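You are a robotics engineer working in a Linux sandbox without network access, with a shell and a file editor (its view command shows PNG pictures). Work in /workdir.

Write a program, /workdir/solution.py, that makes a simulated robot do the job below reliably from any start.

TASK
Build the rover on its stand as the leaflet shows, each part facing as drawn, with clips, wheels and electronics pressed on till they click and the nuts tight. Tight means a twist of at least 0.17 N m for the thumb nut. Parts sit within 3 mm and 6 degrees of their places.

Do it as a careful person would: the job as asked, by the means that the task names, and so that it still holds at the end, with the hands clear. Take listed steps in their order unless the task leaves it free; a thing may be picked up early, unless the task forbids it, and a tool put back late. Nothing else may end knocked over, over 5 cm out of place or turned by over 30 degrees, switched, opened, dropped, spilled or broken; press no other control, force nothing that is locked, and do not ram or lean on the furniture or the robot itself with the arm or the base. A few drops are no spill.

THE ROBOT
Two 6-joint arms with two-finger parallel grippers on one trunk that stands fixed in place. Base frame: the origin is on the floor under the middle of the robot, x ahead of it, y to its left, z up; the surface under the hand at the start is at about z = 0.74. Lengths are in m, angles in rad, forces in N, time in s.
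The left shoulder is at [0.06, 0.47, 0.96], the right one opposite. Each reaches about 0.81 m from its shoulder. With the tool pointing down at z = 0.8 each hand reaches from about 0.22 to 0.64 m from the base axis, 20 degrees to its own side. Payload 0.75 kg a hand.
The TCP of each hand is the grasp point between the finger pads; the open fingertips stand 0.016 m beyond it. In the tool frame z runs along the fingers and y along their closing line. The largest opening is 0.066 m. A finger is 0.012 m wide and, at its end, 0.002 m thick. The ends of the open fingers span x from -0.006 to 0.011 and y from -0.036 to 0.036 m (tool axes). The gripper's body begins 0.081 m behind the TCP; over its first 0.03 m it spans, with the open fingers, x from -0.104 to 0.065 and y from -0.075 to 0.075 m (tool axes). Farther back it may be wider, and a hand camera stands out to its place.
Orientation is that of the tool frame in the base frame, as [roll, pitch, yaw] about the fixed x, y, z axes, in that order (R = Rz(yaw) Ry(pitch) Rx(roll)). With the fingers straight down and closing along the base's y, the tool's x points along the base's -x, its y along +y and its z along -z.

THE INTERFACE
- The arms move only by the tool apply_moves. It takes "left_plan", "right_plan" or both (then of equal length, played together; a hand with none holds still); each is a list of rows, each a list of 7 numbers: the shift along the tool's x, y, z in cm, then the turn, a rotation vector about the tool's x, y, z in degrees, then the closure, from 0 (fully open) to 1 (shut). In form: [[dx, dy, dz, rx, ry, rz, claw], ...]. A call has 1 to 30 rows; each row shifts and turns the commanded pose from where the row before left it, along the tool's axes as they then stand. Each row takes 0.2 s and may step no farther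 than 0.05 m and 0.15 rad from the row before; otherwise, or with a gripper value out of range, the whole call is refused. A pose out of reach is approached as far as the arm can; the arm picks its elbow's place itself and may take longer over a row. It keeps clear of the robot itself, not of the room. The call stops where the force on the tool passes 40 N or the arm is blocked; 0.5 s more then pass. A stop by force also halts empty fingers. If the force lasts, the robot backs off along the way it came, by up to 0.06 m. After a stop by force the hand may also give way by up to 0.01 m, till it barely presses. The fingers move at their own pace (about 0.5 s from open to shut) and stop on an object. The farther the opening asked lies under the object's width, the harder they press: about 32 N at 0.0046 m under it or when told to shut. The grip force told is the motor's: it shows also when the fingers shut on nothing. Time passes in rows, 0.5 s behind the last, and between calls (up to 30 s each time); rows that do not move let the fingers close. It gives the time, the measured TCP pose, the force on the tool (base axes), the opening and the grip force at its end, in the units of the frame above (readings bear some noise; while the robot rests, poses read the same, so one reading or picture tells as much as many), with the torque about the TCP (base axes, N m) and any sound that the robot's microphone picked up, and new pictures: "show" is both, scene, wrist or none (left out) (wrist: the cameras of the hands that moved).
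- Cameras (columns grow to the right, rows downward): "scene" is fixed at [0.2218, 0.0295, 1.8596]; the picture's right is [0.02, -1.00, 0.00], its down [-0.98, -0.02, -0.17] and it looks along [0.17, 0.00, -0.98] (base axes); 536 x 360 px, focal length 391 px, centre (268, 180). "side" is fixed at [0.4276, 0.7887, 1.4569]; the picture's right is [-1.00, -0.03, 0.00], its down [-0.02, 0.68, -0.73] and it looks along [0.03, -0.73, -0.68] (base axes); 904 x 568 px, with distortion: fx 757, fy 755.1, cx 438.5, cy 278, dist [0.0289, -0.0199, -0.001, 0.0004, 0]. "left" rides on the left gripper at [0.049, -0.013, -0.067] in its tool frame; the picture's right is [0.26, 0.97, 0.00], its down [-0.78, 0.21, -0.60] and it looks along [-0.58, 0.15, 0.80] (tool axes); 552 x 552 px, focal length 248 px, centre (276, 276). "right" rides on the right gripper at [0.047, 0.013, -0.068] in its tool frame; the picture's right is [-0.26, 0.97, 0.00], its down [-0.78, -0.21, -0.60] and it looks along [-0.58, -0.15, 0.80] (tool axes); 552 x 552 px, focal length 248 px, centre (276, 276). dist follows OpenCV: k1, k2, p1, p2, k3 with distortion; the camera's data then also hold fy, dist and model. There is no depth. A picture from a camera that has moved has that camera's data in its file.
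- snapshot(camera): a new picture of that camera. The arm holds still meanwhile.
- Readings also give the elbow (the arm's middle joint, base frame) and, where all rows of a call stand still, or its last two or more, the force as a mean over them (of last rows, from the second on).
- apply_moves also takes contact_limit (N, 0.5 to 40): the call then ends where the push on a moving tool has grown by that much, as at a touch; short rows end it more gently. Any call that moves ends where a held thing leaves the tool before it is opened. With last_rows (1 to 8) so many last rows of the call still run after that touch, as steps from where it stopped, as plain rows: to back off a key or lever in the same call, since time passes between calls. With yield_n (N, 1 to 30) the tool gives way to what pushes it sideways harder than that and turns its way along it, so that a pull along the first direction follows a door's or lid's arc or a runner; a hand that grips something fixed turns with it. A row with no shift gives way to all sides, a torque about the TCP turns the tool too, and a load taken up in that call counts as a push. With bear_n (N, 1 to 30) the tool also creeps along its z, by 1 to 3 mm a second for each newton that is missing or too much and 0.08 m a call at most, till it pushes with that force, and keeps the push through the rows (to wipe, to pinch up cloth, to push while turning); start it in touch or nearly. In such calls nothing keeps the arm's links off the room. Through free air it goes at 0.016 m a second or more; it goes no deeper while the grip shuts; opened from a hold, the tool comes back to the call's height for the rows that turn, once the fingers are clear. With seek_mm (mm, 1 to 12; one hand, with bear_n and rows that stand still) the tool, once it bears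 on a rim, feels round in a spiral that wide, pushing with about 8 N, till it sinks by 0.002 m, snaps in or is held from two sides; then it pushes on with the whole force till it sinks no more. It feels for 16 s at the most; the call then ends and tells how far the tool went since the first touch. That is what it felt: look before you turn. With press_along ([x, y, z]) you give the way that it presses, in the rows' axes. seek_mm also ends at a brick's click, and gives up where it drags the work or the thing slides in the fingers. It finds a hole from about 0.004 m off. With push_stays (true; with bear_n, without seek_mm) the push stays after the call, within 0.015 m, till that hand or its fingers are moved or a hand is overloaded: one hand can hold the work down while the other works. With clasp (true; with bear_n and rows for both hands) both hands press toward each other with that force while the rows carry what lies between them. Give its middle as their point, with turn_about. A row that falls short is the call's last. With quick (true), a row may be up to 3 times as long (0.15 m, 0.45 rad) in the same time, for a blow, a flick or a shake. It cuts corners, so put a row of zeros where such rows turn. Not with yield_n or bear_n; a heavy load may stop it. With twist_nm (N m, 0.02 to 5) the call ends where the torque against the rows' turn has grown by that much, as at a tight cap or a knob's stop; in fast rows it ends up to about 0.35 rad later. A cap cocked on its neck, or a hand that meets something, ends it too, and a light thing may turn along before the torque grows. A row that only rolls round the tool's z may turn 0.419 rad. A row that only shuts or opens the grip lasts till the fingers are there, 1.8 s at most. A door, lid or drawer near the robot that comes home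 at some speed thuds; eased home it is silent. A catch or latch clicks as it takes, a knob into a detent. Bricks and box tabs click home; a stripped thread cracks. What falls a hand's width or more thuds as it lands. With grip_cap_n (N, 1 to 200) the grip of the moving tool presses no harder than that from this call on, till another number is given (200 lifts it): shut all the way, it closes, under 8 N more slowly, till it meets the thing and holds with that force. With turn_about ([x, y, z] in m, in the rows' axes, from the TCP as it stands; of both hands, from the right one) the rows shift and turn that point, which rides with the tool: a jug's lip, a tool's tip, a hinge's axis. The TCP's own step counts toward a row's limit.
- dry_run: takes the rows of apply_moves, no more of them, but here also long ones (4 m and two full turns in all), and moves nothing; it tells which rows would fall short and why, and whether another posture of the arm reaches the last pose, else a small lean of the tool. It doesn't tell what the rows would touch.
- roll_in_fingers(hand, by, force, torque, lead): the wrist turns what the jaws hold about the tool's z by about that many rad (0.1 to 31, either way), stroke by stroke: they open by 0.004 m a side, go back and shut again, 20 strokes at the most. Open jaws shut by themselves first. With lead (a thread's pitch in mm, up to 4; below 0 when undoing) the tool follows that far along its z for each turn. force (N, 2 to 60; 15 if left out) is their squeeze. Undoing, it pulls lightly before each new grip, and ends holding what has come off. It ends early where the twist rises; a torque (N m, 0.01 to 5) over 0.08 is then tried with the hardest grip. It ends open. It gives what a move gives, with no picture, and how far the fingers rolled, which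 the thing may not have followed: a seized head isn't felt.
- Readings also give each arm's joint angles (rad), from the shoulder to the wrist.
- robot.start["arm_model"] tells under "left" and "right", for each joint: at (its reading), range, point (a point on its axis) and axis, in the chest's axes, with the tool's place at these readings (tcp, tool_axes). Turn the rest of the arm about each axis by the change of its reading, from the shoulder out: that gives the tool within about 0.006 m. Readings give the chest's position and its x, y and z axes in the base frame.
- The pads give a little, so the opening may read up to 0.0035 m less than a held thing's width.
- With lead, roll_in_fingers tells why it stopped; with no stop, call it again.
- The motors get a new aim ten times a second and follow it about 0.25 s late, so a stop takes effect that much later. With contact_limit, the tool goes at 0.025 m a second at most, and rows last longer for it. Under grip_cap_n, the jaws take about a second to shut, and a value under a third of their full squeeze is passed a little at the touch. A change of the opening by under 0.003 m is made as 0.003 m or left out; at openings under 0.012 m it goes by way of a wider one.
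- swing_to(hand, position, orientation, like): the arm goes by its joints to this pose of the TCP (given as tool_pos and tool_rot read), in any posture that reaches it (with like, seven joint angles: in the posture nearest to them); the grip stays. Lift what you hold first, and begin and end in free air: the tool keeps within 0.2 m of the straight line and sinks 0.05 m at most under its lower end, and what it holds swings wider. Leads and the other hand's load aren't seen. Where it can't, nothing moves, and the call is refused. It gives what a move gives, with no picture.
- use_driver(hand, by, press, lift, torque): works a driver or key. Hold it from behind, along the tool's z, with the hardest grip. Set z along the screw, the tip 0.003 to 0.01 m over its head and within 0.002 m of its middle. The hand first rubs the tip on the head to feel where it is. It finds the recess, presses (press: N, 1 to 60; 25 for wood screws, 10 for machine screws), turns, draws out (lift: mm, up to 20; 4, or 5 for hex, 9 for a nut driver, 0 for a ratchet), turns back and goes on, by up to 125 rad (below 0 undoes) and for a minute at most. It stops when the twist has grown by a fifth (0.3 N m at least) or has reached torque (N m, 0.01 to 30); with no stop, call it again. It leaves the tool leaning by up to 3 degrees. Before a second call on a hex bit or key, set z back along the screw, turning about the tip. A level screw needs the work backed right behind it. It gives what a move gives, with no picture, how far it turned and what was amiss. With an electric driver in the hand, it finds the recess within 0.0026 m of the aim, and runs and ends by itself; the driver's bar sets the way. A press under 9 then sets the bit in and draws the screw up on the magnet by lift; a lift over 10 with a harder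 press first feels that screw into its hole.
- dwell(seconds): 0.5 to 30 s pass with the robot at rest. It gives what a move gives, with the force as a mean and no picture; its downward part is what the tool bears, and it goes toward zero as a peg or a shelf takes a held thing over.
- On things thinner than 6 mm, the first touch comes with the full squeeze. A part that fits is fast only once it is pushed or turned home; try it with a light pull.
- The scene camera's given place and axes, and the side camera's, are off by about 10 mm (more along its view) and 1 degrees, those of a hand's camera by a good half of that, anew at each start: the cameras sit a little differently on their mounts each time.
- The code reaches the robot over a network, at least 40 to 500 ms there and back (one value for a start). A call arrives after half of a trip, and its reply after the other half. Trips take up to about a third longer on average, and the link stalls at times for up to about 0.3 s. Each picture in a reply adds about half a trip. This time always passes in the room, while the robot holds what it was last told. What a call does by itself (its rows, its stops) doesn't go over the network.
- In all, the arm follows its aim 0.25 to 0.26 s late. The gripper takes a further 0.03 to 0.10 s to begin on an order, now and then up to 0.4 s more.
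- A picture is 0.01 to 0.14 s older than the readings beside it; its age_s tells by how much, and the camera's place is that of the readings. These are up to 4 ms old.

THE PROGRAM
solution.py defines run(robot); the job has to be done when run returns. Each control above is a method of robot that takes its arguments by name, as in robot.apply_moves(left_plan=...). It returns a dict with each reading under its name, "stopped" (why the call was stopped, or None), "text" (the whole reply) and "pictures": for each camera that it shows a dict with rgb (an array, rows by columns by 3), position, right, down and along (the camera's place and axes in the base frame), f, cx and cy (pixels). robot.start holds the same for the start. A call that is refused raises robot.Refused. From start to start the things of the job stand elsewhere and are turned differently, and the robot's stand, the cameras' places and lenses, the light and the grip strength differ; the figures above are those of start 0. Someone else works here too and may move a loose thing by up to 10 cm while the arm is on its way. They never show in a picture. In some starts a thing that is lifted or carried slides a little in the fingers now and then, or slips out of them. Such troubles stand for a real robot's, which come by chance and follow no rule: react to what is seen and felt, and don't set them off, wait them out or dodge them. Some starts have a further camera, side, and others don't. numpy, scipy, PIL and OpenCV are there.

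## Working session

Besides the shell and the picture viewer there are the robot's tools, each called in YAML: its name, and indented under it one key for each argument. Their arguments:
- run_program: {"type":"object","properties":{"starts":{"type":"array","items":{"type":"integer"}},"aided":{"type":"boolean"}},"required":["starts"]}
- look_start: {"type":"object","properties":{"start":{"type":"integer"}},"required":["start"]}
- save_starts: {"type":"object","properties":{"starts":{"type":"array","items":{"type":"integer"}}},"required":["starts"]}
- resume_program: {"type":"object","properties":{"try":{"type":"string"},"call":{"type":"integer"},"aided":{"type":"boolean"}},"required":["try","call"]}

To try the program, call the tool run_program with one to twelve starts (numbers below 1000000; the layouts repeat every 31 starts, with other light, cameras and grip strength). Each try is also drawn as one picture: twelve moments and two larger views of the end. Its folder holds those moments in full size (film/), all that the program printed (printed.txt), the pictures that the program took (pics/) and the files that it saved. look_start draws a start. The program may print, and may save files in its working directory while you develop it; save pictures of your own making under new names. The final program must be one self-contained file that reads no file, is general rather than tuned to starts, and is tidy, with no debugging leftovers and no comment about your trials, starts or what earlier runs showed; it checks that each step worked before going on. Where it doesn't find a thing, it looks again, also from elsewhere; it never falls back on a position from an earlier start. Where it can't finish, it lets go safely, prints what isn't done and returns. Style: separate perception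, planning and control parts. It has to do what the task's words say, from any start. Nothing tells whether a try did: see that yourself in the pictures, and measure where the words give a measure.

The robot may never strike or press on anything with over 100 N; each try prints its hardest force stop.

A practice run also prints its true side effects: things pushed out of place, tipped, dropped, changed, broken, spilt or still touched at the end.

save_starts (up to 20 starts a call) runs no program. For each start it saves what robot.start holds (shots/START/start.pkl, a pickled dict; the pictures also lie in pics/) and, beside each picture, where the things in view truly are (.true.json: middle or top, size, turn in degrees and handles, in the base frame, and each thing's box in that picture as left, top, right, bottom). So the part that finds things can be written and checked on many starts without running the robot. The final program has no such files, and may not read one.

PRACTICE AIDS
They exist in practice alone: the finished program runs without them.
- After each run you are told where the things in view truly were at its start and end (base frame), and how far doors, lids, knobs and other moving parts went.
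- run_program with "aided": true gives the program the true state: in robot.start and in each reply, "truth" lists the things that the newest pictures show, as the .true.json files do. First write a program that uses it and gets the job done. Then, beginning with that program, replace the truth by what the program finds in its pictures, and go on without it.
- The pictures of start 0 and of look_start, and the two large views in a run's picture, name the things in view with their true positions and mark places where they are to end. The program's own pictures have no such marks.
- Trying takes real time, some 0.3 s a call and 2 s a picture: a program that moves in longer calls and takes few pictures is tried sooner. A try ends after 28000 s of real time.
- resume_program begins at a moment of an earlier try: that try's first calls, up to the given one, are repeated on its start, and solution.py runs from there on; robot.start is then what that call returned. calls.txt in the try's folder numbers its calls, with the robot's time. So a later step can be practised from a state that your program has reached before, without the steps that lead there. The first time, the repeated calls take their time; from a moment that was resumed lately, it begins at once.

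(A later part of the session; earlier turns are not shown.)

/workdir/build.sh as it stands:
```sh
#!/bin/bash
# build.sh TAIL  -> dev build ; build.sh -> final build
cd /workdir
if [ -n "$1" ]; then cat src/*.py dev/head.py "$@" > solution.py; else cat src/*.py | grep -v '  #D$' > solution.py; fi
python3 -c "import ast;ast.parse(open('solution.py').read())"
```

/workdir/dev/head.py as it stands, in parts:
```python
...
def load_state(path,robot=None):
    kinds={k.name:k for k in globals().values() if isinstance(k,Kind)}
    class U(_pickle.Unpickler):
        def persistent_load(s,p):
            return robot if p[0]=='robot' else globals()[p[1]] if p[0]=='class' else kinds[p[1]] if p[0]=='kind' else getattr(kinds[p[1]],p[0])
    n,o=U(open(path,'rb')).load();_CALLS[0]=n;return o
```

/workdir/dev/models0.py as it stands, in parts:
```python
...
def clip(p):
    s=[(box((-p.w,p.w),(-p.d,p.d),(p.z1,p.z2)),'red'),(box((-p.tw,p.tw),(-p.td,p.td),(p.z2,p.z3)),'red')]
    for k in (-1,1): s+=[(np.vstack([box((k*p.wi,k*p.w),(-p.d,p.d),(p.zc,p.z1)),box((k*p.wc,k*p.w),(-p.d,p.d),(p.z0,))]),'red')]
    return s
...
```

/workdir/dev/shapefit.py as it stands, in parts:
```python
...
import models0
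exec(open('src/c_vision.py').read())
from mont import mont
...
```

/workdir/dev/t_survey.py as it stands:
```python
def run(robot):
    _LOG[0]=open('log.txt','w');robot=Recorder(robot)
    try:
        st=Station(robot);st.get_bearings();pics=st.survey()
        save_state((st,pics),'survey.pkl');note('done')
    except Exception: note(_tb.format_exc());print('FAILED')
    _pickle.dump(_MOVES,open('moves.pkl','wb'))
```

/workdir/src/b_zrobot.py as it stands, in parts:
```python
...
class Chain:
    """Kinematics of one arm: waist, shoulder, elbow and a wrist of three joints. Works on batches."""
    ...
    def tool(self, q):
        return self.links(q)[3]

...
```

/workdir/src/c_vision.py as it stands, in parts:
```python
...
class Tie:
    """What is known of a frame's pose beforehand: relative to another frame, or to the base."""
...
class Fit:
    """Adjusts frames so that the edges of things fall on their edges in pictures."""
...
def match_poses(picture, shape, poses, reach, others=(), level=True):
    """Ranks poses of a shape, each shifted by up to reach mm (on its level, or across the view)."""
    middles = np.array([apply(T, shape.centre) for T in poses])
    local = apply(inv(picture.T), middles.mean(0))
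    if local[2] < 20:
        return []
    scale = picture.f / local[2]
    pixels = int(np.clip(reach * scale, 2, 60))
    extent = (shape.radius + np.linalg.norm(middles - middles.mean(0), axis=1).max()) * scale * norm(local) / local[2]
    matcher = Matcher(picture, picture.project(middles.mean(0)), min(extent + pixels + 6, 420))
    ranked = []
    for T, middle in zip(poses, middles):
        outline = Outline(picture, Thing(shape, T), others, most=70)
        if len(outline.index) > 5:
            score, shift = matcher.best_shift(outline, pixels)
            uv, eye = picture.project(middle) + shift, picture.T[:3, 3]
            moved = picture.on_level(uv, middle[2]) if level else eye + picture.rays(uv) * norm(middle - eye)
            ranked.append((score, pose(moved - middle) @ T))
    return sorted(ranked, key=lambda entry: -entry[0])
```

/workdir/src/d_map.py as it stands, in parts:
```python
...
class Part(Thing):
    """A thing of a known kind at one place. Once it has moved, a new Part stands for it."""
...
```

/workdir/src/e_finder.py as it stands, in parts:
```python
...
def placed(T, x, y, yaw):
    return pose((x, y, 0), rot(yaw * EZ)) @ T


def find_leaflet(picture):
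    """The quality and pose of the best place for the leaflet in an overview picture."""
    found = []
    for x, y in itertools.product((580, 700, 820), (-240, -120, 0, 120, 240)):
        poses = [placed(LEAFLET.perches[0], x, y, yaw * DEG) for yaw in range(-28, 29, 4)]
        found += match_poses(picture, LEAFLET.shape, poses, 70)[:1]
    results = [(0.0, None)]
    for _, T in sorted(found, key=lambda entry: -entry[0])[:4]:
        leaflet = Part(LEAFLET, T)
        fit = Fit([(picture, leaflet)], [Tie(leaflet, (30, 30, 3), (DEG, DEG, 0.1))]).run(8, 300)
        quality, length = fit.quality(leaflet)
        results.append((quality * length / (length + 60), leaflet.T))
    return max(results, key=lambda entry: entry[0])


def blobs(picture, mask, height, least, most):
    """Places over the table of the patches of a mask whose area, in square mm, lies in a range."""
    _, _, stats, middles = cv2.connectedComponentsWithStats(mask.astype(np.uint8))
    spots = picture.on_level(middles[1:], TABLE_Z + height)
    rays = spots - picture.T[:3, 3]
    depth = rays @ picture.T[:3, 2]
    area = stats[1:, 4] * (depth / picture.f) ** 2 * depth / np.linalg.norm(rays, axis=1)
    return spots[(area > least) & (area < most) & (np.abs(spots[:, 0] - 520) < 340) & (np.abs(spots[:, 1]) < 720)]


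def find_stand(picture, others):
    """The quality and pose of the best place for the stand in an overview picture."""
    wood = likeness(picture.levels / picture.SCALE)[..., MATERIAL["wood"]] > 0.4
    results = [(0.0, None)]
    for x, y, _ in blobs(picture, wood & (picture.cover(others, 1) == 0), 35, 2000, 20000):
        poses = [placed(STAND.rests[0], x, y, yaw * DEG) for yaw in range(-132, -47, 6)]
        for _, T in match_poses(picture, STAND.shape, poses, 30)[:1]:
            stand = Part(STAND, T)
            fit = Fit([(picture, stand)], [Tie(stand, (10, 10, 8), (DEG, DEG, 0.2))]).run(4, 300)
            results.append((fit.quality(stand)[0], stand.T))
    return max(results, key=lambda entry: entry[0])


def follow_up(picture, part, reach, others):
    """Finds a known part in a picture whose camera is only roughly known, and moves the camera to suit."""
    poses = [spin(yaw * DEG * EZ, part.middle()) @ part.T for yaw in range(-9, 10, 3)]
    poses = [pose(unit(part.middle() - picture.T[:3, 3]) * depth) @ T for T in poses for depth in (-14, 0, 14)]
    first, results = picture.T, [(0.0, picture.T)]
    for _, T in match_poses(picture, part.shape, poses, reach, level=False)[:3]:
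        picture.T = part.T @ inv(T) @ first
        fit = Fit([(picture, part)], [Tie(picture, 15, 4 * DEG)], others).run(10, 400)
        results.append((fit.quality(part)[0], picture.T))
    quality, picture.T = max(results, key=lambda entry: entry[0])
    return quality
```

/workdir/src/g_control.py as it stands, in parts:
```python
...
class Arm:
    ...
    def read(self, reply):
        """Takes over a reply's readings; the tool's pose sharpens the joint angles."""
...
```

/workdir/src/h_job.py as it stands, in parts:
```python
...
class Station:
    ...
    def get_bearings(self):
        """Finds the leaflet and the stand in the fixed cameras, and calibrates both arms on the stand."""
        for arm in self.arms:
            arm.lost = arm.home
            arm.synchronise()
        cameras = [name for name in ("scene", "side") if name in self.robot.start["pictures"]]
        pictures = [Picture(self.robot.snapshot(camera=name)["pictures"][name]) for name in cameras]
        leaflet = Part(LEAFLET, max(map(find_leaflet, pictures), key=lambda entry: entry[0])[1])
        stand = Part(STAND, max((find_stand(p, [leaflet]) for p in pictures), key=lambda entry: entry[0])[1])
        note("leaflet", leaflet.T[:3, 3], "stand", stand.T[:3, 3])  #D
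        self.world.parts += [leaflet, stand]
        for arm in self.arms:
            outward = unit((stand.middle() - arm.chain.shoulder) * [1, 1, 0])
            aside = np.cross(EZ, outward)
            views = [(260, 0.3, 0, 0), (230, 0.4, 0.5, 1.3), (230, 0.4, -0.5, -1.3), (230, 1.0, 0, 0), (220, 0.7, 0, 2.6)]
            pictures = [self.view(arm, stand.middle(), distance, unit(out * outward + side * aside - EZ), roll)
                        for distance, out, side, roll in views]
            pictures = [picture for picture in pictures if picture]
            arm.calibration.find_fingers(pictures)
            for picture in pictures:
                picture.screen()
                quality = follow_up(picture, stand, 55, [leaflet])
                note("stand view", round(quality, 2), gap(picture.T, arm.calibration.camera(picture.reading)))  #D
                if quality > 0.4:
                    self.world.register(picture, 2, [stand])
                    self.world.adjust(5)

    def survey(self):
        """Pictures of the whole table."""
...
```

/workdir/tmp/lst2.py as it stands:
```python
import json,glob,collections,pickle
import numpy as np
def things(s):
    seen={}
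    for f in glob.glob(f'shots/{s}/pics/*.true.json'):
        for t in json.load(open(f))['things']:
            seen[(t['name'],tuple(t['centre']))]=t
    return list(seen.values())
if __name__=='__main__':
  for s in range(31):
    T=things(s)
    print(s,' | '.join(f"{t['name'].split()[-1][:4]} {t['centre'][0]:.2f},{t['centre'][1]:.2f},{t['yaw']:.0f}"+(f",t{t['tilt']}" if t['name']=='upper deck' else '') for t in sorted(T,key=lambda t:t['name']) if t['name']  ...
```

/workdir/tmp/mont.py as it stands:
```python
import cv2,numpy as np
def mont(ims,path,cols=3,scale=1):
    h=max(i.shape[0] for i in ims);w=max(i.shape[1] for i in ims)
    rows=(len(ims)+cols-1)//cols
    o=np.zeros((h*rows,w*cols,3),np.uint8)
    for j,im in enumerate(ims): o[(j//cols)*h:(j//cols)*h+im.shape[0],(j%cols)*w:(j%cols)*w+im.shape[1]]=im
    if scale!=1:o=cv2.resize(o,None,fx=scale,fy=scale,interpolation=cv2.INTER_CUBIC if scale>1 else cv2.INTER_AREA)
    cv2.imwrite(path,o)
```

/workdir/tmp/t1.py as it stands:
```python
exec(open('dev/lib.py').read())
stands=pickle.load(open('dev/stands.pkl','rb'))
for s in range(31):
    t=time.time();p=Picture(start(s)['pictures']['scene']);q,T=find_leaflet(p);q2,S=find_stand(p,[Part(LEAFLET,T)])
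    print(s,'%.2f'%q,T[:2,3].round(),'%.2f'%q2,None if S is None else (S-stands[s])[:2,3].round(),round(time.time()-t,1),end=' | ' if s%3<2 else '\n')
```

```bash
cd /workdir; python3 - <<'E'
p='src/e_finder.py';s=open(p).read()
a=s.index('def find_leaflet');b=s.index('def blobs');c=s.index('def find_stand');d=s.index('def follow_up')
s=s[:a]+'''def find_fixture(picture, kind, xs, ys, yaws, others=()):
    """The quality and pose of the best place for a large, upright thing around the points of a grid."""
    found, lying = [], (kind.rests + kind.perches)[0]
    for x, y in itertools.product(xs, ys):
        poses = [placed(lying, x, y, yaw * DEG) for yaw in yaws]
        found += match_poses(picture, kind.shape, poses, 0.6 * (xs[1] - xs[0]), others)[:1]
    results = [(0.0, None)]
    for _, T in sorted(found, key=lambda entry: -entry[0])[:5]:
        part = Part(kind, T)
        fit = Fit([(picture, part)], [Tie(part, (15, 15, 3), (DEG, DEG, 0.1))], others).run(6, 300)
        quality, length = fit.quality(part)
        results.append((quality * length / (length + 30), part.T))
    return max(results, key=lambda entry: entry[0])


def find_leaflet(picture):
    return find_fixture(picture, LEAFLET, (580, 700, 820), range(-240, 241, 120), range(-28, 29, 4))


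def find_stand(picture, others):
    return find_fixture(picture, STAND, (380, 480, 580), range(-200, 201, 100), range(-120, -59, 6), others)


'''+s[b:c]+s[d:]
open(p,'w').write(s)
p='src/c_vision.py';s=open(p).read()
s=s.replace("np.clip(reach * scale, 2, 60)","np.clip(reach * scale, 2, 90)")
open(p,'w').write(s)
p='src/h_job.py';s=open(p).read()
s=s.replace("follow_up(picture, stand, 55,","follow_up(picture, stand, 80,")
open(p,'w').write(s)
E
python3 tmp/t1.py | cut -c1-200; ./build.sh dev/t_survey.py
```

```text
0 0.87 [717. 189.] 0.67 [1. 0.] 1.8 | 1 0.87 [692. -30.] 0.69 [10.  9.] 2.1 | 2 0.83 [ 770. -112.] 0.53 [36.  7.] 1.8
3 0.90 [709.   3.] 0.71 [-1. -1.] 2.1 | 4 0.71 [624.  98.] 0.68 [-0. -1.] 2.1 | 5 0.87 [679. -49.] 0.73 [ 1. -0.] 2.1
6 0.84 [673. 189.] 0.48 [ 5. 11.] 2.0 | 7 0.80 [685.  32.] 0.60 [-0. -0.] 1.7 | 8 0.78 [649.  48.] 0.69 [-1.  0.] 2.2
9 0.80 [719. -50.] 0.54 [24. 10.] 2.1 | 10 0.87 [ 638. -100.] 0.63 [-0.  0.] 1.5 | 11 0.89 [633. -72.] 0.55 [0. 5.] 1.5
12 0.89 [620.  56.] 0.69 [1. 0.] 1.9 | 13 0.90 [553.   6.] 0.66 [ 1. -0.] 1.7 | 14 0.89 [619. -58.] 0.66 [-0.  0.] 1.7
15 0.68 [616. 217.] 0.74 [2. 0.] 2.0 | 16 0.87 [619. 112.] 0.56 [ 2. -1.] 1.8 | 17 0.88 [ 708. -204.] 0.61 [1. 0.] 2.1
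18 0.89 [602.  77.] 0.66 [-1.  0.] 1.9 | 19 0.83 [694. -48.] 0.68 [-1. -0.] 1.9 | 20 0.67 [607. 130.] 0.69 [3. 2.] 1.8
21 0.90 [677.  35.] 0.44 [-10. -11.] 1.6 | 22 0.85 [632. -32.] 0.51 [-17.  -7.] 1.7 | 23 0.79 [589.   4.] 0.55 [15. 14.] 1.5
24 0.79 [740.  77.] 0.66 [-0. -0.] 2.1 | 25 0.75 [616. 189.] 0.70 [1. 0.] 1.8 | 26 0.81 [601. -81.] 0.67 [-0. -0.] 1.7
27 0.79 [640. -71.] 0.62 [2. 1.] 1.7 | 28 0.86 [713.  22.] 0.75 [-1. -0.] 1.9 | 29 0.89 [691.  47.] 0.71 [-0.  0.] 2.1
30 0.86 [688.  36.] 0.58 [2. 0.] 1.9 | 
```

run_program:
  starts: [23]

```text
start 23: the program ran to its end; ended at 136 s after 37 calls; force stops 0; side effects: none; picture: runs/012_start23/film.png
truly, at the start (base frame, m): rover chassis middle [0.357, 0.157, 0.784], turned -92.0 degrees; upper deck middle [0.465, -0.215, 0.767], turned 112.0 degrees; rover battery middle [0.28, -0.018, 0.75], turned 21.0 degrees; rover motor middle [0.238, 0.063, 0.751], turned 23.0 degrees; rover motor middle [0.25, -0.149, 0.751], turned 148.0 degrees; tall spacer middle [0.612, 0.25, 0.761], turned -140.0 degrees; tall spacer middle [0.487, 0.151, 0.761], turned -4.0 degrees; tall spacer middle [0.547, 0.078, 0.761], turned 103.0 degrees; tall spacer middle [0.33, 0.336, 0.761], turned 149.0 degrees; rover wheel middle [0.258, 0.294, 0.776], turned -171.0 degrees; motor clip middle [0.335, 0.048, 0.748], turned -112.0 degrees; rover wheel middle [0.267, -0.266, 0.776], turned 30.0 degrees; motor clip middle [0.235, -0.394, 0.748], turned 174.0 degrees; thumb nut middle [0.568, -0.437, 0.746], turned -140.0 degrees; thumb nut middle [0.614, -0.351, 0.746], turned 77.0 degrees; thumb nut middle [0.457, -0.41, 0.746], turned 39.0 degrees
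truly, at the end (base frame, m): rover chassis middle [0.357, 0.157, 0.784], turned -92.0 degrees; upper deck middle [0.465, -0.215, 0.767], turned 112.0 degrees; rover battery middle [0.28, -0.018, 0.75], turned 21.0 degrees; rover motor middle [0.238, 0.063, 0.751], turned 23.0 degrees; rover motor middle [0.25, -0.149, 0.751], turned 148.0 degrees; tall spacer middle [0.612, 0.25, 0.761], turned -140.0 degrees; tall spacer middle [0.487, 0.151, 0.761], turned -4.0 degrees; tall spacer middle [0.547, 0.078, 0.761], turned 103.0 degrees; tall spacer middle [0.33, 0.336, 0.761], turned 149.0 degrees; rover wheel middle [0.258, 0.294, 0.776], turned -171.0 degrees; motor clip middle [0.335, 0.048, 0.748], turned -112.0 degrees; rover wheel middle [0.267, -0.266, 0.776], turned 30.0 degrees; motor clip middle [0.235, -0.394, 0.748], turned 174.0 degrees; thumb nut middle [0.568, -0.437, 0.746], turned -140.0 degrees; thumb nut middle [0.614, -0.351, 0.746], turned 77.0 degrees; thumb nut middle [0.457, -0.41, 0.746], turned 39.0 degrees
```

```bash
cd /workdir; cat runs/012_start23/log.txt; cat > tmp/mv.py <<'E'
exec(open('dev/lib.py').read())
M=pickle.load(open(sys.argv[1]+'/moves.pkl','rb'))
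for n,h,q,way,r,c,f,trim in M[:int(sys.argv[2]) if len(sys.argv)>2 else None]:
    ch=Chain((0,0,0));print(n,h[0],((r-q)*1000).round().astype(int),way.astype(int),((ch.tool(r)-ch.tool(q))[:3,3]@rot([0,0,q[0]])).round(1))
E
python3 tmp/mv.py runs/012_start23; rm -f tmp/a.png; python3 - <<'E'
exec(open('dev/lib.py').read())
st,pics=load_state('runs/012_start23/survey.pkl')
for c in st.world.calibrations: print(c.values[:6]/DEG,c.values[6:12]*1000,c.values[12:15],c.values[15:]/DEG)
for s in st.world.sightings: print(s.miss[:3],s.miss[3:]/DEG,round(s.chi,1))
ims=[]
for p in pics:
    im=p.rgb[...,::-1].copy();cv2.drawContours(im,cv2.findContours(p.hidden,0,1)[0],-1,(0,255,0),1);ims.append(cv2.resize(im,(276,276),interpolation=cv2.INTER_AREA))
mont(ims,'tmp/a.png',6)
E
```

```text
[4 4s cpu5] leaflet [589.29   4.27 754.47] stand [417.07 -41.01 741.3 ]
[10 39s cpu6] fingers 0.62 [ 35.97  -9.26 -60.54]
[10 39s cpu7] stand view 0.71 [ 9.15 -3.98 -1.93 -0.02  0.03  0.05]
[10 39s cpu7] stand view 0.74 [-2.75  0.99  0.86 -0.02 -0.02 -0.  ]
[10 39s cpu7] stand view 0.69 [ 2.8  -1.77 -0.49 -0.    0.02 -0.02]
[10 39s cpu8] stand view 0.63 [-0.19  0.56 -1.33 -0.   -0.   -0.  ]
[10 39s cpu8] stand view 0.76 [-0.08  1.26  0.49 -0.    0.    0.  ]
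[18 77s cpu10] fingers 0.55 [ 44.03  21.88 -73.6 ]
[18 77s cpu10] stand view 0.85 [ -1.39 -11.14   2.28   0.02   0.02   0.08]
[18 77s cpu10] stand view 0.73 [ 1.67 -1.45 -2.38  0.01  0.01  0.01]
[18 77s cpu11] stand view 0.79 [-1.03  0.93  0.79 -0.   -0.    0.  ]
[18 77s cpu11] stand view 0.7 [ 0.12 -1.11  0.01  0.    0.    0.  ]
[18 77s cpu11] stand view 0.88 [ 0.18 -1.4   0.17  0.    0.    0.  ]
[37 136s cpu12] done
5 l [-1  1  2  5  3 -4] [-1  1 -1 -1 -1  0] [-1.   0.4 -1.3]
6 l [ 1 -1  0 -8  0  2] [-1  1 -1  1  1  1] [-0.2 -0.6 -0.5]
8 l [-1 -2  2  3 -2  0] [ 1 -1  1 -1 -1 -1] [-0.5  0.1 -0. ]
9 l [ 2  4 -6  2  6  2] [-1 -1  1  1 -1  1] [ 0.7  1.1 -0.5]
10 l [ 0 -2  8  0 -2 -7] [-1  1 -1  1  1  1] [-1.9  0.  -1.6]
12 l [ 0 -1  1 -1 -7  5] [ 1 -1  1 -1  1 -1] [ 1.1 -0.3 -0.1]
13 r [ 1 -2  4 -1 -2  2] [ 1  1 -1  1  1  0] [-0.3  0.2 -0. ]
14 r [ 2  2 -4 -9  4  3] [-1 -1  1  1 -1  1] [-0.6  0.8 -0.7]
16 r [ 1 -4  7  2 -2  3] [ 1  1 -1 -1  1 -1] [-1.2  0.7 -0.4]
17 r [ 1 -1 -2 -5  4 11] [-1 -1  1  1 -1  1] [0.2 0.3 0.9]
18 r [ 1  2  1  7  0 -4] [ 0  1 -1  0  0  1] [-0.5  1.1 -1.4]
19 r [-1  0  1  6 -3 -3] [ 1 -1 -1  1  1  0] [ 0.3  0.8 -0.1]
20 r [-2 -3  4  0  2 -4] [-1  1 -1 -1  1  1] [-1.2 -1.1  0.2]
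21 r [ 0 -5  9  4 -7 -5] [-1  1 -1 -1 -1  1] [-0.4  0.6 -0.1]
22 r [-1 -7 -3 -3  1 -3] [-1 -1 -1 -1  1  1] [ 0.2 -0.9  5. ]
23 r [-2  2  1  4  4 -3] [ 1 -1  1  1 -1 -1] [-0.9  0.1 -1.2]
24 r [ 2  0  1 -2 -2  6] [ 1 -1  1  1  0 -1] [-0.   0.1 -0.4]
25 r [ 0 -5  3  3  4 -2] [-1 -1  1  1  1 -1] [-1.5  0.5  0.2]
26 r [ 1  4 -5 -2  5  1] [ 1  1 -1 -1 -1  1] [ 0.5  0.  -0.2]
27 r [-2 -1  1 -2 -1 -2] [ 1  1 -1 -1  1  1] [ 0.2 -1.2  0.4]
28 r [ 0  6 -2  3  1  2] [-1 -1  1 -1  0 -1] [ 0.5  0.7 -0.7]
29 l [-4  0  2  2  2 -3] [-1  1 -1 -1  1 -1] [-1.  -1.2 -0.6]
30 l [  0  -9  16   3 -11   5] [ 1  1 -1  1 -1 -1] [-1.   0.7 -0.3]
31 l [ 2  5 -7 -2  2  1] [ 1  1 -1  1 -1 -1] [ 1.   0.7 -0.6]
32 l [ 0  5  3  5 -3 -2] [ 1  0 -1  1  1 -1] [ 0.3  1.3 -3.7]
33 l [ 2  0  1 -1  0  0] [-1 -1  1 -1 -1  1] [-0.2  0.9 -0.5]
34 l [-2 -3  3 -2 -2 -6] [-1 -1  1 -1  0  1] [-0.5 -1.   0. ]
35 l [ 0 -2  0  0  2  8] [ 1 -1  1 -1  1  1] [-0.3 -0.1  0.6]
36 l [ 5 -1  1 -4  6  5] [-1  1 -1  1 -1 -1] [-1.1  1.4  0.1]
37 l [ 3 -4 10 -2 -3 -1] [-1  1 -1  1  1 -1] [-1.1  1.2 -0.7]
[-0.36 -0.06 -0.1   0.72 -0.94  2.73] [0.   0.09 0.48 2.77 3.89 0.  ] [0.1  0.03 0.  ] [0.04 0.07 0.03]
[ 0.62  0.25 -0.55 -1.44 -0.39  5.01] [ 0.    0.44 -0.07  0.3   3.43 -0.  ] [ 0.1  -0.06  0.06] [ 0.22 -0.09  0.08]
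[-0.12 -0.11 -0.27] [0.51 0.15 0.02] 1.8
[-0.06  0.08  0.26] [-0.06  0.31 -0.03] 1.0
[0.08 0.16 0.08] [ 0.31 -0.36  0.22] 1.4
[-0.16  0.43  0.49] [0.22 0.04 0.09] 1.0
[ 0.17 -0.27 -0.43] [0.23 0.01 0.05] 1.1
[-0.16  0.03  0.04] [-0.19 -0.08 -0.03] 0.4
[ 0.15 -0.18  0.13] [-0.43 -0.5  -0.28] 2.2
[ 0.22 -0.05 -0.16] [ 0.15  0.1  -0.02] 0.4
[ 0.12 -0.06  0.01] [-0.16 -0.   -0.07] 0.3
[-0.03  0.14 -0.16] [-0.21 -0.03 -0.05] 0.5
```

View /workdir/tmp/a.png

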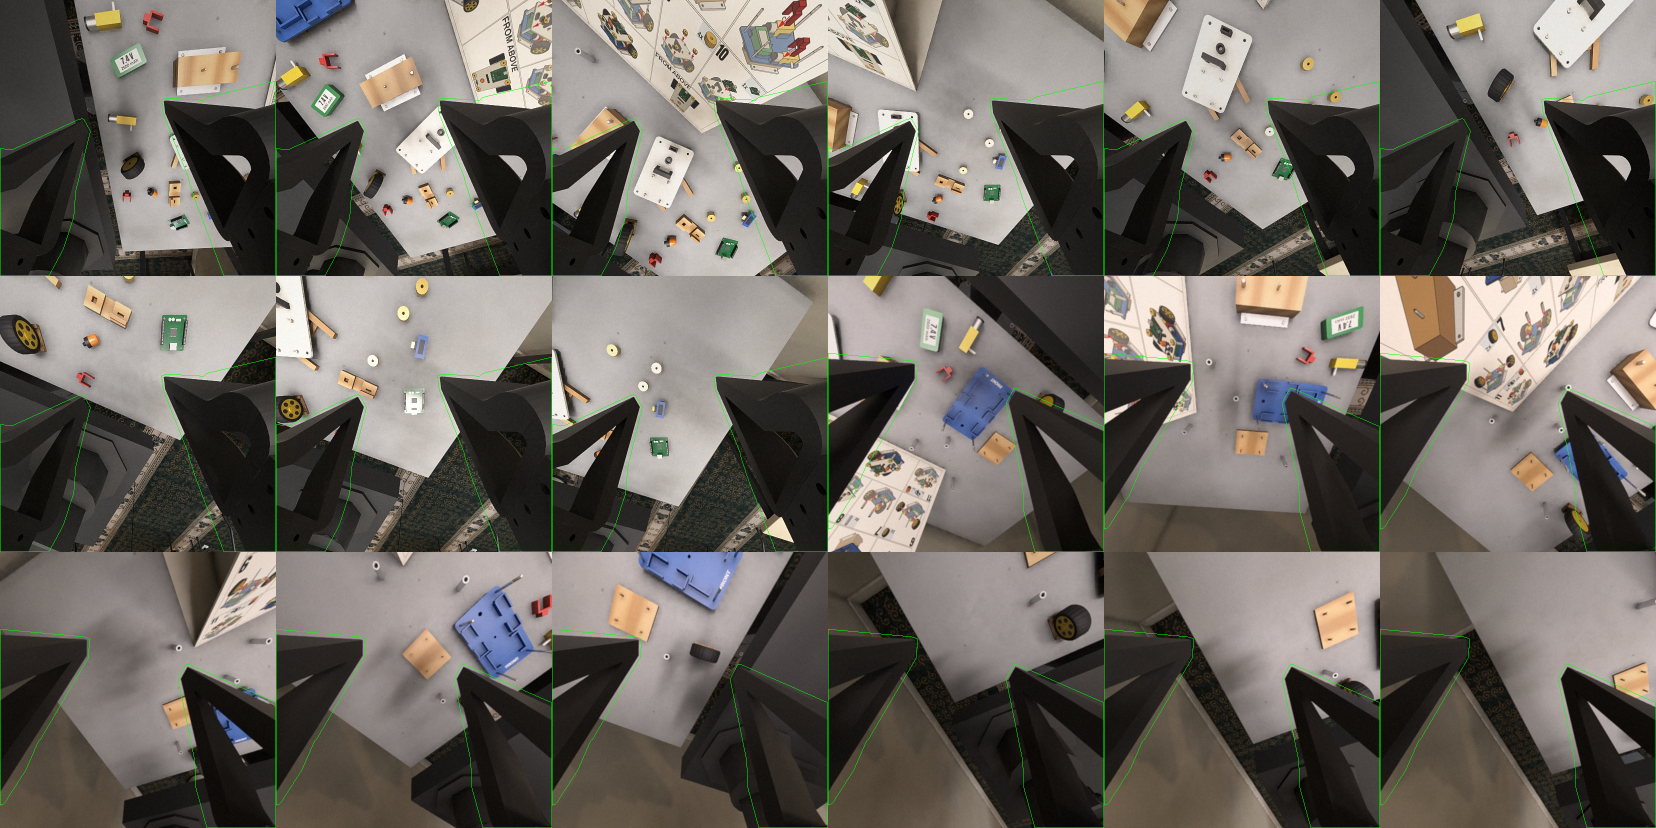

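run_program:
  starts: [0,1,2,8,9,12,17,19,26,6]

```text
start 0: the program ran to its end; ended at 144 s after 36 calls; force stops 0; side effects: none; picture: runs/013_start0/film.png
truly, at the start (base frame, m): rover chassis middle [0.584, 0.314, 0.784], turned -96.0 degrees; upper deck middle [0.668, -0.33, 0.765], turned 2.0 degrees; rover battery middle [0.585, 0.181, 0.75], turned -88.0 degrees; rover motor middle [0.372, 0.109, 0.751], turned 47.0 degrees; rover motor middle [0.399, 0.015, 0.751], turned -163.0 degrees; tall spacer middle [0.636, 0.149, 0.761], turned 151.0 degrees; tall spacer middle [0.539, 0.22, 0.761], turned -65.0 degrees; tall spacer middle [0.405, 0.345, 0.761], turned -101.0 degrees; tall spacer middle [0.38, 0.204, 0.761], turned -132.0 degrees; rover wheel middle [0.33, 0.387, 0.776], turned -177.0 degrees; motor clip middle [0.32, 0.008, 0.748], turned 66.0 degrees; rover wheel middle [0.398, -0.272, 0.776], turned -12.0 degrees; motor clip middle [0.49, 0.208, 0.748], turned 84.0 degrees; thumb nut middle [0.653, 0.106, 0.746], turned 108.0 degrees; thumb nut middle [0.563, -0.291, 0.746], turned 57.0 degrees; thumb nut middle [0.485, -0.33, 0.746], turned -10.0 degrees
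truly, at the end (base frame, m): rover chassis middle [0.584, 0.314, 0.784], turned -96.0 degrees; upper deck middle [0.668, -0.33, 0.765], turned 2.0 degrees; rover battery middle [0.585, 0.181, 0.75], turned -88.0 degrees; rover motor middle [0.372, 0.109, 0.751], turned 47.0 degrees; rover motor middle [0.399, 0.015, 0.751], turned -163.0 degrees; tall spacer middle [0.636, 0.149, 0.761], turned 151.0 degrees; tall spacer middle [0.539, 0.22, 0.761], turned -65.0 degrees; tall spacer middle [0.405, 0.345, 0.761], turned -101.0 degrees; tall spacer middle [0.38, 0.204, 0.761], turned -132.0 degrees; rover wheel middle [0.33, 0.387, 0.776], turned -177.0 degrees; motor clip middle [0.32, 0.008, 0.748], turned 66.0 degrees; rover wheel middle [0.398, -0.272, 0.776], turned -12.0 degrees; motor clip middle [0.49, 0.208, 0.748], turned 84.0 degrees; thumb nut middle [0.653, 0.106, 0.746], turned 108.0 degrees; thumb nut middle [0.563, -0.291, 0.746], turned 57.0 degrees; thumb nut middle [0.485, -0.33, 0.746], turned -10.0 degrees

start 1: the program ran to its end; ended at 144 s after 37 calls; force stops 0; side effects: none; picture: runs/013_start1/film.png
truly, at the start (base frame, m): rover chassis middle [0.559, 0.073, 0.784], turned -98.0 degrees; upper deck middle [0.684, -0.525, 0.756], turned 142.0 degrees; rover battery middle [0.605, 0.354, 0.75], turned 94.0 degrees; rover motor middle [0.404, 0.017, 0.751], turned 8.0 degrees; rover motor middle [0.433, -0.149, 0.751], turned 179.0 degrees; tall spacer middle [0.63, -0.115, 0.761], turned -67.0 degrees; tall spacer middle [0.364, 0.31, 0.761], turned 31.0 degrees; tall spacer middle [0.373, 0.094, 0.761], turned -39.0 degrees; tall spacer middle [0.312, 0.235, 0.761], turned 103.0 degrees; rover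 wheel middle [0.423, 0.248, 0.776], turned 148.0 degrees; motor clip middle [0.457, -0.217, 0.748], turned 123.0 degrees; rover wheel middle [0.363, -0.46, 0.776], turned -7.0 degrees; motor clip middle [0.388, 0.184, 0.748], turned -173.0 degrees; thumb nut middle [0.439, -0.509, 0.746], turned -92.0 degrees; thumb nut middle [0.41, -0.268, 0.746], turned 166.0 degrees; thumb nut middle [0.537, -0.557, 0.746], turned -92.0 degrees
truly, at the end (base frame, m): rover chassis middle [0.559, 0.073, 0.784], turned -99.0 degrees; upper deck middle [0.684, -0.525, 0.756], turned 142.0 degrees; rover battery middle [0.605, 0.354, 0.75], turned 94.0 degrees; rover motor middle [0.404, 0.017, 0.751], turned 8.0 degrees; rover motor middle [0.433, -0.149, 0.751], turned 179.0 degrees; tall spacer middle [0.63, -0.115, 0.761], turned -67.0 degrees; tall spacer middle [0.364, 0.31, 0.761], turned 31.0 degrees; tall spacer middle [0.373, 0.094, 0.761], turned -39.0 degrees; tall spacer middle [0.312, 0.235, 0.761], turned 103.0 degrees; rover wheel middle [0.423, 0.248, 0.776], turned 148.0 degrees; motor clip middle [0.457, -0.217, 0.748], turned 123.0 degrees; rover wheel middle [0.363, -0.46, 0.776], turned -7.0 degrees; motor clip middle [0.388, 0.184, 0.748], turned -173.0 degrees; thumb nut middle [0.439, -0.509, 0.746], turned -92.0 degrees; thumb nut middle [0.41, -0.268, 0.746], turned 166.0 degrees; thumb nut middle [0.537, -0.557, 0.746], turned -92.0 degrees

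start 2: the program ran to its end; ended at 144 s after 38 calls; force stops 0; side effects: none; picture: runs/013_start2/film.png
truly, at the start (base frame, m): rover chassis middle [0.554, 0.132, 0.784], turned -95.0 degrees; upper deck middle [0.569, -0.22, 0.767], turned -70.0 degrees; rover battery middle [0.39, 0.126, 0.75], turned 81.0 degrees; rover motor middle [0.389, 0.022, 0.751], turned 50.0 degrees; rover motor middle [0.395, -0.213, 0.751], turned 156.0 degrees; tall spacer middle [0.315, 0.201, 0.761], turned 96.0 degrees; tall spacer middle [0.544, 0.219, 0.761], turned 2.0 degrees; tall spacer middle [0.42, -0.045, 0.761], turned 111.0 degrees; tall spacer middle [0.348, 0.249, 0.761], turned 154.0 degrees; rover wheel middle [0.413, 0.256, 0.776], turned 166.0 degrees; motor clip middle [0.514, 0.029, 0.748], turned 176.0 degrees; rover wheel middle [0.408, -0.377, 0.776], turned -28.0 degrees; motor clip middle [0.415, -0.131, 0.748], turned 67.0 degrees; thumb nut middle [0.405, -0.45, 0.746], turned 128.0 degrees; thumb nut middle [0.558, -0.125, 0.746], turned -133.0 degrees; thumb nut middle [0.709, -0.429, 0.746], turned -125.0 degrees
truly, at the end (base frame, m): rover chassis middle [0.554, 0.132, 0.784], turned -95.0 degrees; upper deck middle [0.569, -0.22, 0.767], turned -70.0 degrees; rover battery middle [0.39, 0.126, 0.75], turned 81.0 degrees; rover motor middle [0.389, 0.022, 0.751], turned 50.0 degrees; rover motor middle [0.395, -0.213, 0.751], turned 156.0 degrees; tall spacer middle [0.315, 0.201, 0.761], turned 96.0 degrees; tall spacer middle [0.544, 0.219, 0.761], turned 2.0 degrees; tall spacer middle [0.42, -0.045, 0.761], turned 111.0 degrees; tall spacer middle [0.348, 0.249, 0.761], turned 154.0 degrees; rover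 wheel middle [0.413, 0.256, 0.776], turned 166.0 degrees; motor clip middle [0.514, 0.029, 0.748], turned 176.0 degrees; rover wheel middle [0.408, -0.377, 0.776], turned -28.0 degrees; motor clip middle [0.415, -0.131, 0.748], turned 67.0 degrees; thumb nut middle [0.405, -0.45, 0.746], turned 128.0 degrees; thumb nut middle [0.558, -0.125, 0.746], turned -133.0 degrees; thumb nut middle [0.709, -0.429, 0.746], turned -125.0 degrees

start 8: the program ran to its end; ended at 128 s after 36 calls; force stops 0; side effects: none; picture: runs/013_start8/film.png
truly, at the start (base frame, m): rover chassis middle [0.394, 0.203, 0.784], turned -80.0 degrees; upper deck middle [0.619, -0.414, 0.756], turned 132.0 degrees; rover battery middle [0.382, -0.075, 0.75], turned -38.0 degrees; rover motor middle [0.245, 0.124, 0.751], turned 28.0 degrees; rover motor middle [0.347, -0.177, 0.751], turned 166.0 degrees; tall spacer middle [0.364, 0.093, 0.761], turned -21.0 degrees; tall spacer middle [0.627, 0.364, 0.746], turned -67.0 degrees; tall spacer middle [0.531, 0.103, 0.761], turned -122.0 degrees; tall spacer middle [0.338, 0.317, 0.761], turned -4.0 degrees; rover wheel middle [0.3, 0.377, 0.776], turned -180.0 degrees; motor clip middle [0.221, 0.221, 0.748], turned 165.0 degrees; rover wheel middle [0.328, -0.252, 0.776], turned 1.0 degrees; motor clip middle [0.561, -0.125, 0.748], turned 154.0 degrees; thumb nut middle [0.273, -0.428, 0.746], turned -106.0 degrees; thumb nut middle [0.463, -0.461, 0.746], turned -82.0 degrees; thumb nut middle [0.54, -0.021, 0.746], turned -137.0 degrees
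truly, at the end (base frame, m): rover chassis middle [0.394, 0.203, 0.784], turned -80.0 degrees; upper deck middle [0.619, -0.414, 0.756], turned 132.0 degrees; rover battery middle [0.382, -0.075, 0.75], turned -38.0 degrees; rover motor middle [0.245, 0.124, 0.751], turned 28.0 degrees; rover motor middle [0.347, -0.177, 0.751], turned 166.0 degrees; tall spacer middle [0.364, 0.093, 0.761], turned -21.0 degrees; tall spacer middle [0.627, 0.364, 0.746], turned -67.0 degrees; tall spacer middle [0.531, 0.103, 0.761], turned -122.0 degrees; tall spacer middle [0.338, 0.317, 0.761], turned -4.0 degrees; rover wheel middle [0.3, 0.377, 0.776], turned -180.0 degrees; motor clip middle [0.221, 0.221, 0.748], turned 165.0 degrees; rover wheel middle [0.328, -0.252, 0.776], turned 1.0 degrees; motor clip middle [0.561, -0.125, 0.748], turned 154.0 degrees; thumb nut middle [0.273, -0.428, 0.746], turned -106.0 degrees; thumb nut middle [0.463, -0.461, 0.746], turned -82.0 degrees; thumb nut middle [0.54, -0.021, 0.746], turned -137.0 degrees

start 9: the program ran to its end; ended at 130 s after 36 calls; force stops 0; side effects: none; picture: runs/013_start9/film.png
truly, at the start (base frame, m): rover chassis middle [0.591, 0.179, 0.784], turned -83.0 degrees; upper deck middle [0.533, -0.163, 0.768], turned 76.0 degrees; rover battery middle [0.489, 0.439, 0.75], turned 88.0 degrees; rover motor middle [0.406, 0.12, 0.751], turned 27.0 degrees; rover motor middle [0.37, -0.072, 0.751], turned 149.0 degrees; tall spacer middle [0.427, 0.278, 0.761], turned -73.0 degrees; tall spacer middle [0.358, 0.179, 0.761], turned 38.0 degrees; tall spacer middle [0.644, 0.277, 0.761], turned 25.0 degrees; tall spacer middle [0.332, 0.095, 0.761], turned -70.0 degrees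; rover wheel middle [0.392, 0.344, 0.776], turned 165.0 degrees; motor clip middle [0.379, 0.029, 0.748], turned -160.0 degrees; rover wheel middle [0.375, -0.346, 0.776], turned -6.0 degrees; motor clip middle [0.386, 0.273, 0.748], turned -175.0 degrees; thumb nut middle [0.317, -0.157, 0.746], turned -111.0 degrees; thumb nut middle [0.753, -0.36, 0.746], turned 126.0 degrees; thumb nut middle [0.638, -0.302, 0.746], turned -61.0 degrees
truly, at the end (base frame, m): rover chassis middle [0.591, 0.179, 0.784], turned -83.0 degrees; upper deck middle [0.533, -0.163, 0.768], turned 76.0 degrees; rover battery middle [0.489, 0.439, 0.75], turned 88.0 degrees; rover motor middle [0.406, 0.12, 0.751], turned 27.0 degrees; rover motor middle [0.37, -0.072, 0.751], turned 149.0 degrees; tall spacer middle [0.427, 0.278, 0.761], turned -73.0 degrees; tall spacer middle [0.358, 0.179, 0.761], turned 38.0 degrees; tall spacer middle [0.644, 0.277, 0.761], turned 25.0 degrees; tall spacer middle [0.332, 0.095, 0.761], turned -70.0 degrees; rover wheel middle [0.392, 0.344, 0.776], turned 165.0 degrees; motor clip middle [0.379, 0.029, 0.748], turned -160.0 degrees; rover wheel middle [0.375, -0.346, 0.776], turned -6.0 degrees; motor clip middle [0.386, 0.273, 0.748], turned -175.0 degrees; thumb nut middle [0.317, -0.157, 0.746], turned -111.0 degrees; thumb nut middle [0.753, -0.36, 0.746], turned 126.0 degrees; thumb nut middle [0.638, -0.302, 0.746], turned -61.0 degrees

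start 12: the program ran to its end; ended at 144 s after 38 calls; force stops 0; side effects: none; picture: runs/013_start12/film.png
truly, at the start (base frame, m): rover chassis middle [0.475, 0.268, 0.784], turned -87.0 degrees; upper deck middle [0.642, -0.305, 0.756], turned -79.0 degrees; rover battery middle [0.631, 0.359, 0.75], turned -11.0 degrees; rover motor middle [0.299, 0.028, 0.751], turned 3.0 degrees; rover motor middle [0.304, -0.053, 0.751], turned 162.0 degrees; tall spacer middle [0.367, 0.098, 0.761], turned 48.0 degrees; tall spacer middle [0.411, 0.457, 0.746], turned -125.0 degrees; tall spacer middle [0.343, 0.475, 0.761], turned -43.0 degrees; tall spacer middle [0.361, 0.33, 0.761], turned 162.0 degrees; rover wheel middle [0.288, 0.403, 0.776], turned 173.0 degrees; motor clip middle [0.448, 0.156, 0.748], turned -98.0 degrees; rover wheel middle [0.362, -0.289, 0.776], turned -3.0 degrees; motor clip middle [0.383, 0.01, 0.748], turned -29.0 degrees; thumb nut middle [0.639, -0.183, 0.746], turned -20.0 degrees; thumb nut middle [0.399, -0.108, 0.746], turned -136.0 degrees; thumb nut middle [0.511, -0.453, 0.746], turned -109.0 degrees
truly, at the end (base frame, m): rover chassis middle [0.475, 0.268, 0.784], turned -87.0 degrees; upper deck middle [0.642, -0.305, 0.756], turned -79.0 degrees; rover battery middle [0.631, 0.359, 0.75], turned -11.0 degrees; rover motor middle [0.299, 0.028, 0.751], turned 3.0 degrees; rover motor middle [0.304, -0.053, 0.751], turned 162.0 degrees; tall spacer middle [0.367, 0.098, 0.761], turned 48.0 degrees; tall spacer middle [0.411, 0.457, 0.746], turned -125.0 degrees; tall spacer middle [0.343, 0.475, 0.761], turned -43.0 degrees; tall spacer middle [0.361, 0.33, 0.761], turned 162.0 degrees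; rover wheel middle [0.288, 0.403, 0.776], turned 173.0 degrees; motor clip middle [0.448, 0.156, 0.748], turned -98.0 degrees; rover wheel middle [0.362, -0.289, 0.776], turned -3.0 degrees; motor clip middle [0.383, 0.01, 0.748], turned -29.0 degrees; thumb nut middle [0.639, -0.183, 0.746], turned -20.0 degrees; thumb nut middle [0.399, -0.108, 0.746], turned -136.0 degrees; thumb nut middle [0.511, -0.453, 0.746], turned -109.0 degrees

start 17: the program ran to its end; ended at 136 s after 37 calls; force stops 0; side effects: none; picture: runs/013_start17/film.png
truly, at the start (base frame, m): rover chassis middle [0.498, 0.128, 0.784], turned -92.0 degrees; upper deck middle [0.579, -0.226, 0.768], turned 18.0 degrees; rover battery middle [0.344, 0.064, 0.75], turned 2.0 degrees; rover motor middle [0.351, -0.111, 0.751], turned 1.0 degrees; rover motor middle [0.448, -0.209, 0.751], turned 124.0 degrees; tall spacer middle [0.618, 0.377, 0.761], turned -171.0 degrees; tall spacer middle [0.459, -0.034, 0.761], turned -20.0 degrees; tall spacer middle [0.466, 0.03, 0.761], turned -92.0 degrees; tall spacer middle [0.657, 0.154, 0.769], turned 55.0 degrees; rover wheel middle [0.471, 0.312, 0.776], turned -157.0 degrees; motor clip middle [0.361, 0.186, 0.748], turned 133.0 degrees; rover wheel middle [0.374, -0.444, 0.776], turned 18.0 degrees; motor clip middle [0.392, -0.373, 0.748], turned 87.0 degrees; thumb nut middle [0.48, -0.579, 0.746], turned -167.0 degrees; thumb nut middle [0.76, -0.487, 0.746], turned -48.0 degrees; thumb nut middle [0.469, -0.322, 0.746], turned -134.0 degrees
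truly, at the end (base frame, m): rover chassis middle [0.498, 0.128, 0.784], turned -92.0 degrees; upper deck middle [0.579, -0.226, 0.768], turned 18.0 degrees; rover battery middle [0.344, 0.064, 0.75], turned 2.0 degrees; rover motor middle [0.351, -0.111, 0.751], turned 1.0 degrees; rover motor middle [0.448, -0.209, 0.751], turned 124.0 degrees; tall spacer middle [0.618, 0.377, 0.761], turned -171.0 degrees; tall spacer middle [0.459, -0.034, 0.761], turned -20.0 degrees; tall spacer middle [0.466, 0.03, 0.761], turned -92.0 degrees; tall spacer middle [0.657, 0.154, 0.769], turned 55.0 degrees; rover wheel middle [0.471, 0.312, 0.776], turned -157.0 degrees; motor clip middle [0.361, 0.186, 0.748], turned 133.0 degrees; rover wheel middle [0.374, -0.444, 0.776], turned 18.0 degrees; motor clip middle [0.392, -0.373, 0.748], turned 87.0 degrees; thumb nut middle [0.48, -0.579, 0.746], turned -167.0 degrees; thumb nut middle [0.76, -0.487, 0.746], turned -48.0 degrees; thumb nut middle [0.469, -0.322, 0.746], turned -134.0 degrees

start 19: the program ran to its end; ended at 150 s after 36 calls; force stops 0; side effects: none; picture: runs/013_start19/film.png
truly, at the start (base frame, m): rover chassis middle [0.529, 0.221, 0.784], turned -96.0 degrees; upper deck middle [0.482, -0.126, 0.768], turned -123.0 degrees; rover battery middle [0.513, 0.474, 0.75], turned -95.0 degrees; rover motor middle [0.29, 0.1, 0.751], turned 32.0 degrees; rover motor middle [0.317, -0.028, 0.751], turned 122.0 degrees; tall spacer middle [0.307, 0.442, 0.761], turned -177.0 degrees; tall spacer middle [0.464, 0.336, 0.761], turned 115.0 degrees; tall spacer middle [0.574, 0.39, 0.769], turned 32.0 degrees; tall spacer middle [0.397, 0.077, 0.761], turned 152.0 degrees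; rover wheel middle [0.374, 0.281, 0.776], turned 165.0 degrees; motor clip middle [0.292, 0.177, 0.748], turned 57.0 degrees; rover wheel middle [0.32, -0.311, 0.776], turned 11.0 degrees; motor clip middle [0.438, 0.121, 0.748], turned -105.0 degrees; thumb nut middle [0.637, -0.326, 0.746], turned 29.0 degrees; thumb nut middle [0.325, -0.41, 0.746], turned -48.0 degrees; thumb nut middle [0.541, -0.338, 0.746], turned 4.0 degrees
truly, at the end (base frame, m): rover chassis middle [0.529, 0.221, 0.784], turned -96.0 degrees; upper deck middle [0.482, -0.126, 0.768], turned -123.0 degrees; rover battery middle [0.513, 0.474, 0.75], turned -95.0 degrees; rover motor middle [0.29, 0.1, 0.751], turned 32.0 degrees; rover motor middle [0.317, -0.028, 0.751], turned 122.0 degrees; tall spacer middle [0.307, 0.442, 0.761], turned -177.0 degrees; tall spacer middle [0.464, 0.336, 0.761], turned 115.0 degrees; tall spacer middle [0.574, 0.39, 0.769], turned 32.0 degrees; tall spacer middle [0.397, 0.077, 0.761], turned 152.0 degrees; rover wheel middle [0.374, 0.281, 0.776], turned 165.0 degrees; motor clip middle [0.292, 0.177, 0.748], turned 57.0 degrees; rover wheel middle [0.32, -0.311, 0.776], turned 11.0 degrees; motor clip middle [0.438, 0.121, 0.748], turned -105.0 degrees; thumb nut middle [0.637, -0.326, 0.746], turned 29.0 degrees; thumb nut middle [0.325, -0.41, 0.746], turned -48.0 degrees; thumb nut middle [0.541, -0.338, 0.746], turned 4.0 degrees

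start 26: the program ran to its end; ended at 135 s after 37 calls; force stops 0; side effects: none; picture: runs/013_start26/film.png
truly, at the start (base frame, m): rover chassis middle [0.479, 0.097, 0.784], turned -77.0 degrees; upper deck middle [0.562, -0.48, 0.756], turned -25.0 degrees; rover battery middle [0.387, -0.122, 0.75], turned 132.0 degrees; rover motor middle [0.288, -0.021, 0.751], turned 42.0 degrees; rover motor middle [0.312, -0.202, 0.751], turned 163.0 degrees; tall spacer middle [0.556, 0.233, 0.761], turned 37.0 degrees; tall spacer middle [0.571, 0.339, 0.761], turned -150.0 degrees; tall spacer middle [0.488, 0.32, 0.761], turned 149.0 degrees; tall spacer middle [0.493, -0.065, 0.765], turned 144.0 degrees; rover wheel middle [0.375, 0.236, 0.776], turned 155.0 degrees; motor clip middle [0.3, 0.084, 0.748], turned 165.0 degrees; rover wheel middle [0.299, -0.405, 0.776], turned -23.0 degrees; motor clip middle [0.4, -0.025, 0.748], turned 180.0 degrees; thumb nut middle [0.395, -0.238, 0.746], turned 151.0 degrees; thumb nut middle [0.412, -0.539, 0.746], turned 134.0 degrees; thumb nut middle [0.587, -0.328, 0.746], turned -87.0 degrees
truly, at the end (base frame, m): rover chassis middle [0.479, 0.097, 0.784], turned -77.0 degrees; upper deck middle [0.562, -0.48, 0.756], turned -25.0 degrees; rover battery middle [0.387, -0.122, 0.75], turned 132.0 degrees; rover motor middle [0.288, -0.021, 0.751], turned 42.0 degrees; rover motor middle [0.312, -0.202, 0.751], turned 163.0 degrees; tall spacer middle [0.556, 0.233, 0.761], turned 37.0 degrees; tall spacer middle [0.571, 0.339, 0.761], turned -150.0 degrees; tall spacer middle [0.488, 0.32, 0.761], turned 149.0 degrees; tall spacer middle [0.493, -0.065, 0.765], turned 144.0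 degrees; rover wheel middle [0.375, 0.236, 0.776], turned 155.0 degrees; motor clip middle [0.3, 0.084, 0.748], turned 165.0 degrees; rover wheel middle [0.299, -0.405, 0.776], turned -23.0 degrees; motor clip middle [0.4, -0.025, 0.748], turned 180.0 degrees; thumb nut middle [0.395, -0.238, 0.746], turned 151.0 degrees; thumb nut middle [0.412, -0.539, 0.746], turned 134.0 degrees; thumb nut middle [0.587, -0.328, 0.746], turned -87.0 degrees

start 6: the program ran to its end; ended at 155 s after 37 calls; force stops 0; side effects: none; picture: runs/013_start6/film.png
truly, at the start (base frame, m): rover chassis middle [0.518, 0.239, 0.784], turned -93.0 degrees; upper deck middle [0.703, -0.262, 0.756], turned 148.0 degrees; rover battery middle [0.299, 0.078, 0.75], turned 69.0 degrees; rover motor middle [0.363, 0.196, 0.751], turned -8.0 degrees; rover motor middle [0.287, -0.027, 0.751], turned 154.0 degrees; tall spacer middle [0.396, 0.305, 0.761], turned 89.0 degrees; tall spacer middle [0.282, 0.513, 0.761], turned -33.0 degrees; tall spacer middle [0.628, 0.127, 0.761], turned 128.0 degrees; tall spacer middle [0.501, 0.36, 0.761], turned -167.0 degrees; rover wheel middle [0.295, 0.379, 0.776], turned 179.0 degrees; motor clip middle [0.371, 0.107, 0.748], turned 121.0 degrees; rover wheel middle [0.337, -0.216, 0.776], turned -15.0 degrees; motor clip middle [0.334, 0.299, 0.748], turned 51.0 degrees; thumb nut middle [0.408, -0.17, 0.746], turned -114.0 degrees; thumb nut middle [0.633, -0.098, 0.746], turned -43.0 degrees; thumb nut middle [0.518, -0.221, 0.746], turned -85.0 degrees
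truly, at the end (base frame, m): rover chassis middle [0.518, 0.239, 0.784], turned -93.0 degrees; upper deck middle [0.703, -0.262, 0.756], turned 148.0 degrees; rover battery middle [0.299, 0.078, 0.75], turned 69.0 degrees; rover motor middle [0.363, 0.196, 0.751], turned -8.0 degrees; rover motor middle [0.287, -0.027, 0.751], turned 154.0 degrees; tall spacer middle [0.396, 0.305, 0.761], turned 89.0 degrees; tall spacer middle [0.282, 0.513, 0.761], turned -33.0 degrees; tall spacer middle [0.628, 0.127, 0.761], turned 128.0 degrees; tall spacer middle [0.501, 0.36, 0.761], turned -167.0 degrees; rover wheel middle [0.295, 0.379, 0.776], turned 179.0 degrees; motor clip middle [0.371, 0.107, 0.748], turned 121.0 degrees; rover wheel middle [0.337, -0.216, 0.776], turned -15.0 degrees; motor clip middle [0.334, 0.299, 0.748], turned 51.0 degrees; thumb nut middle [0.408, -0.17, 0.746], turned -114.0 degrees; thumb nut middle [0.633, -0.098, 0.746], turned -43.0 degrees; thumb nut middle [0.518, -0.221, 0.746], turned -85.0 degrees
```

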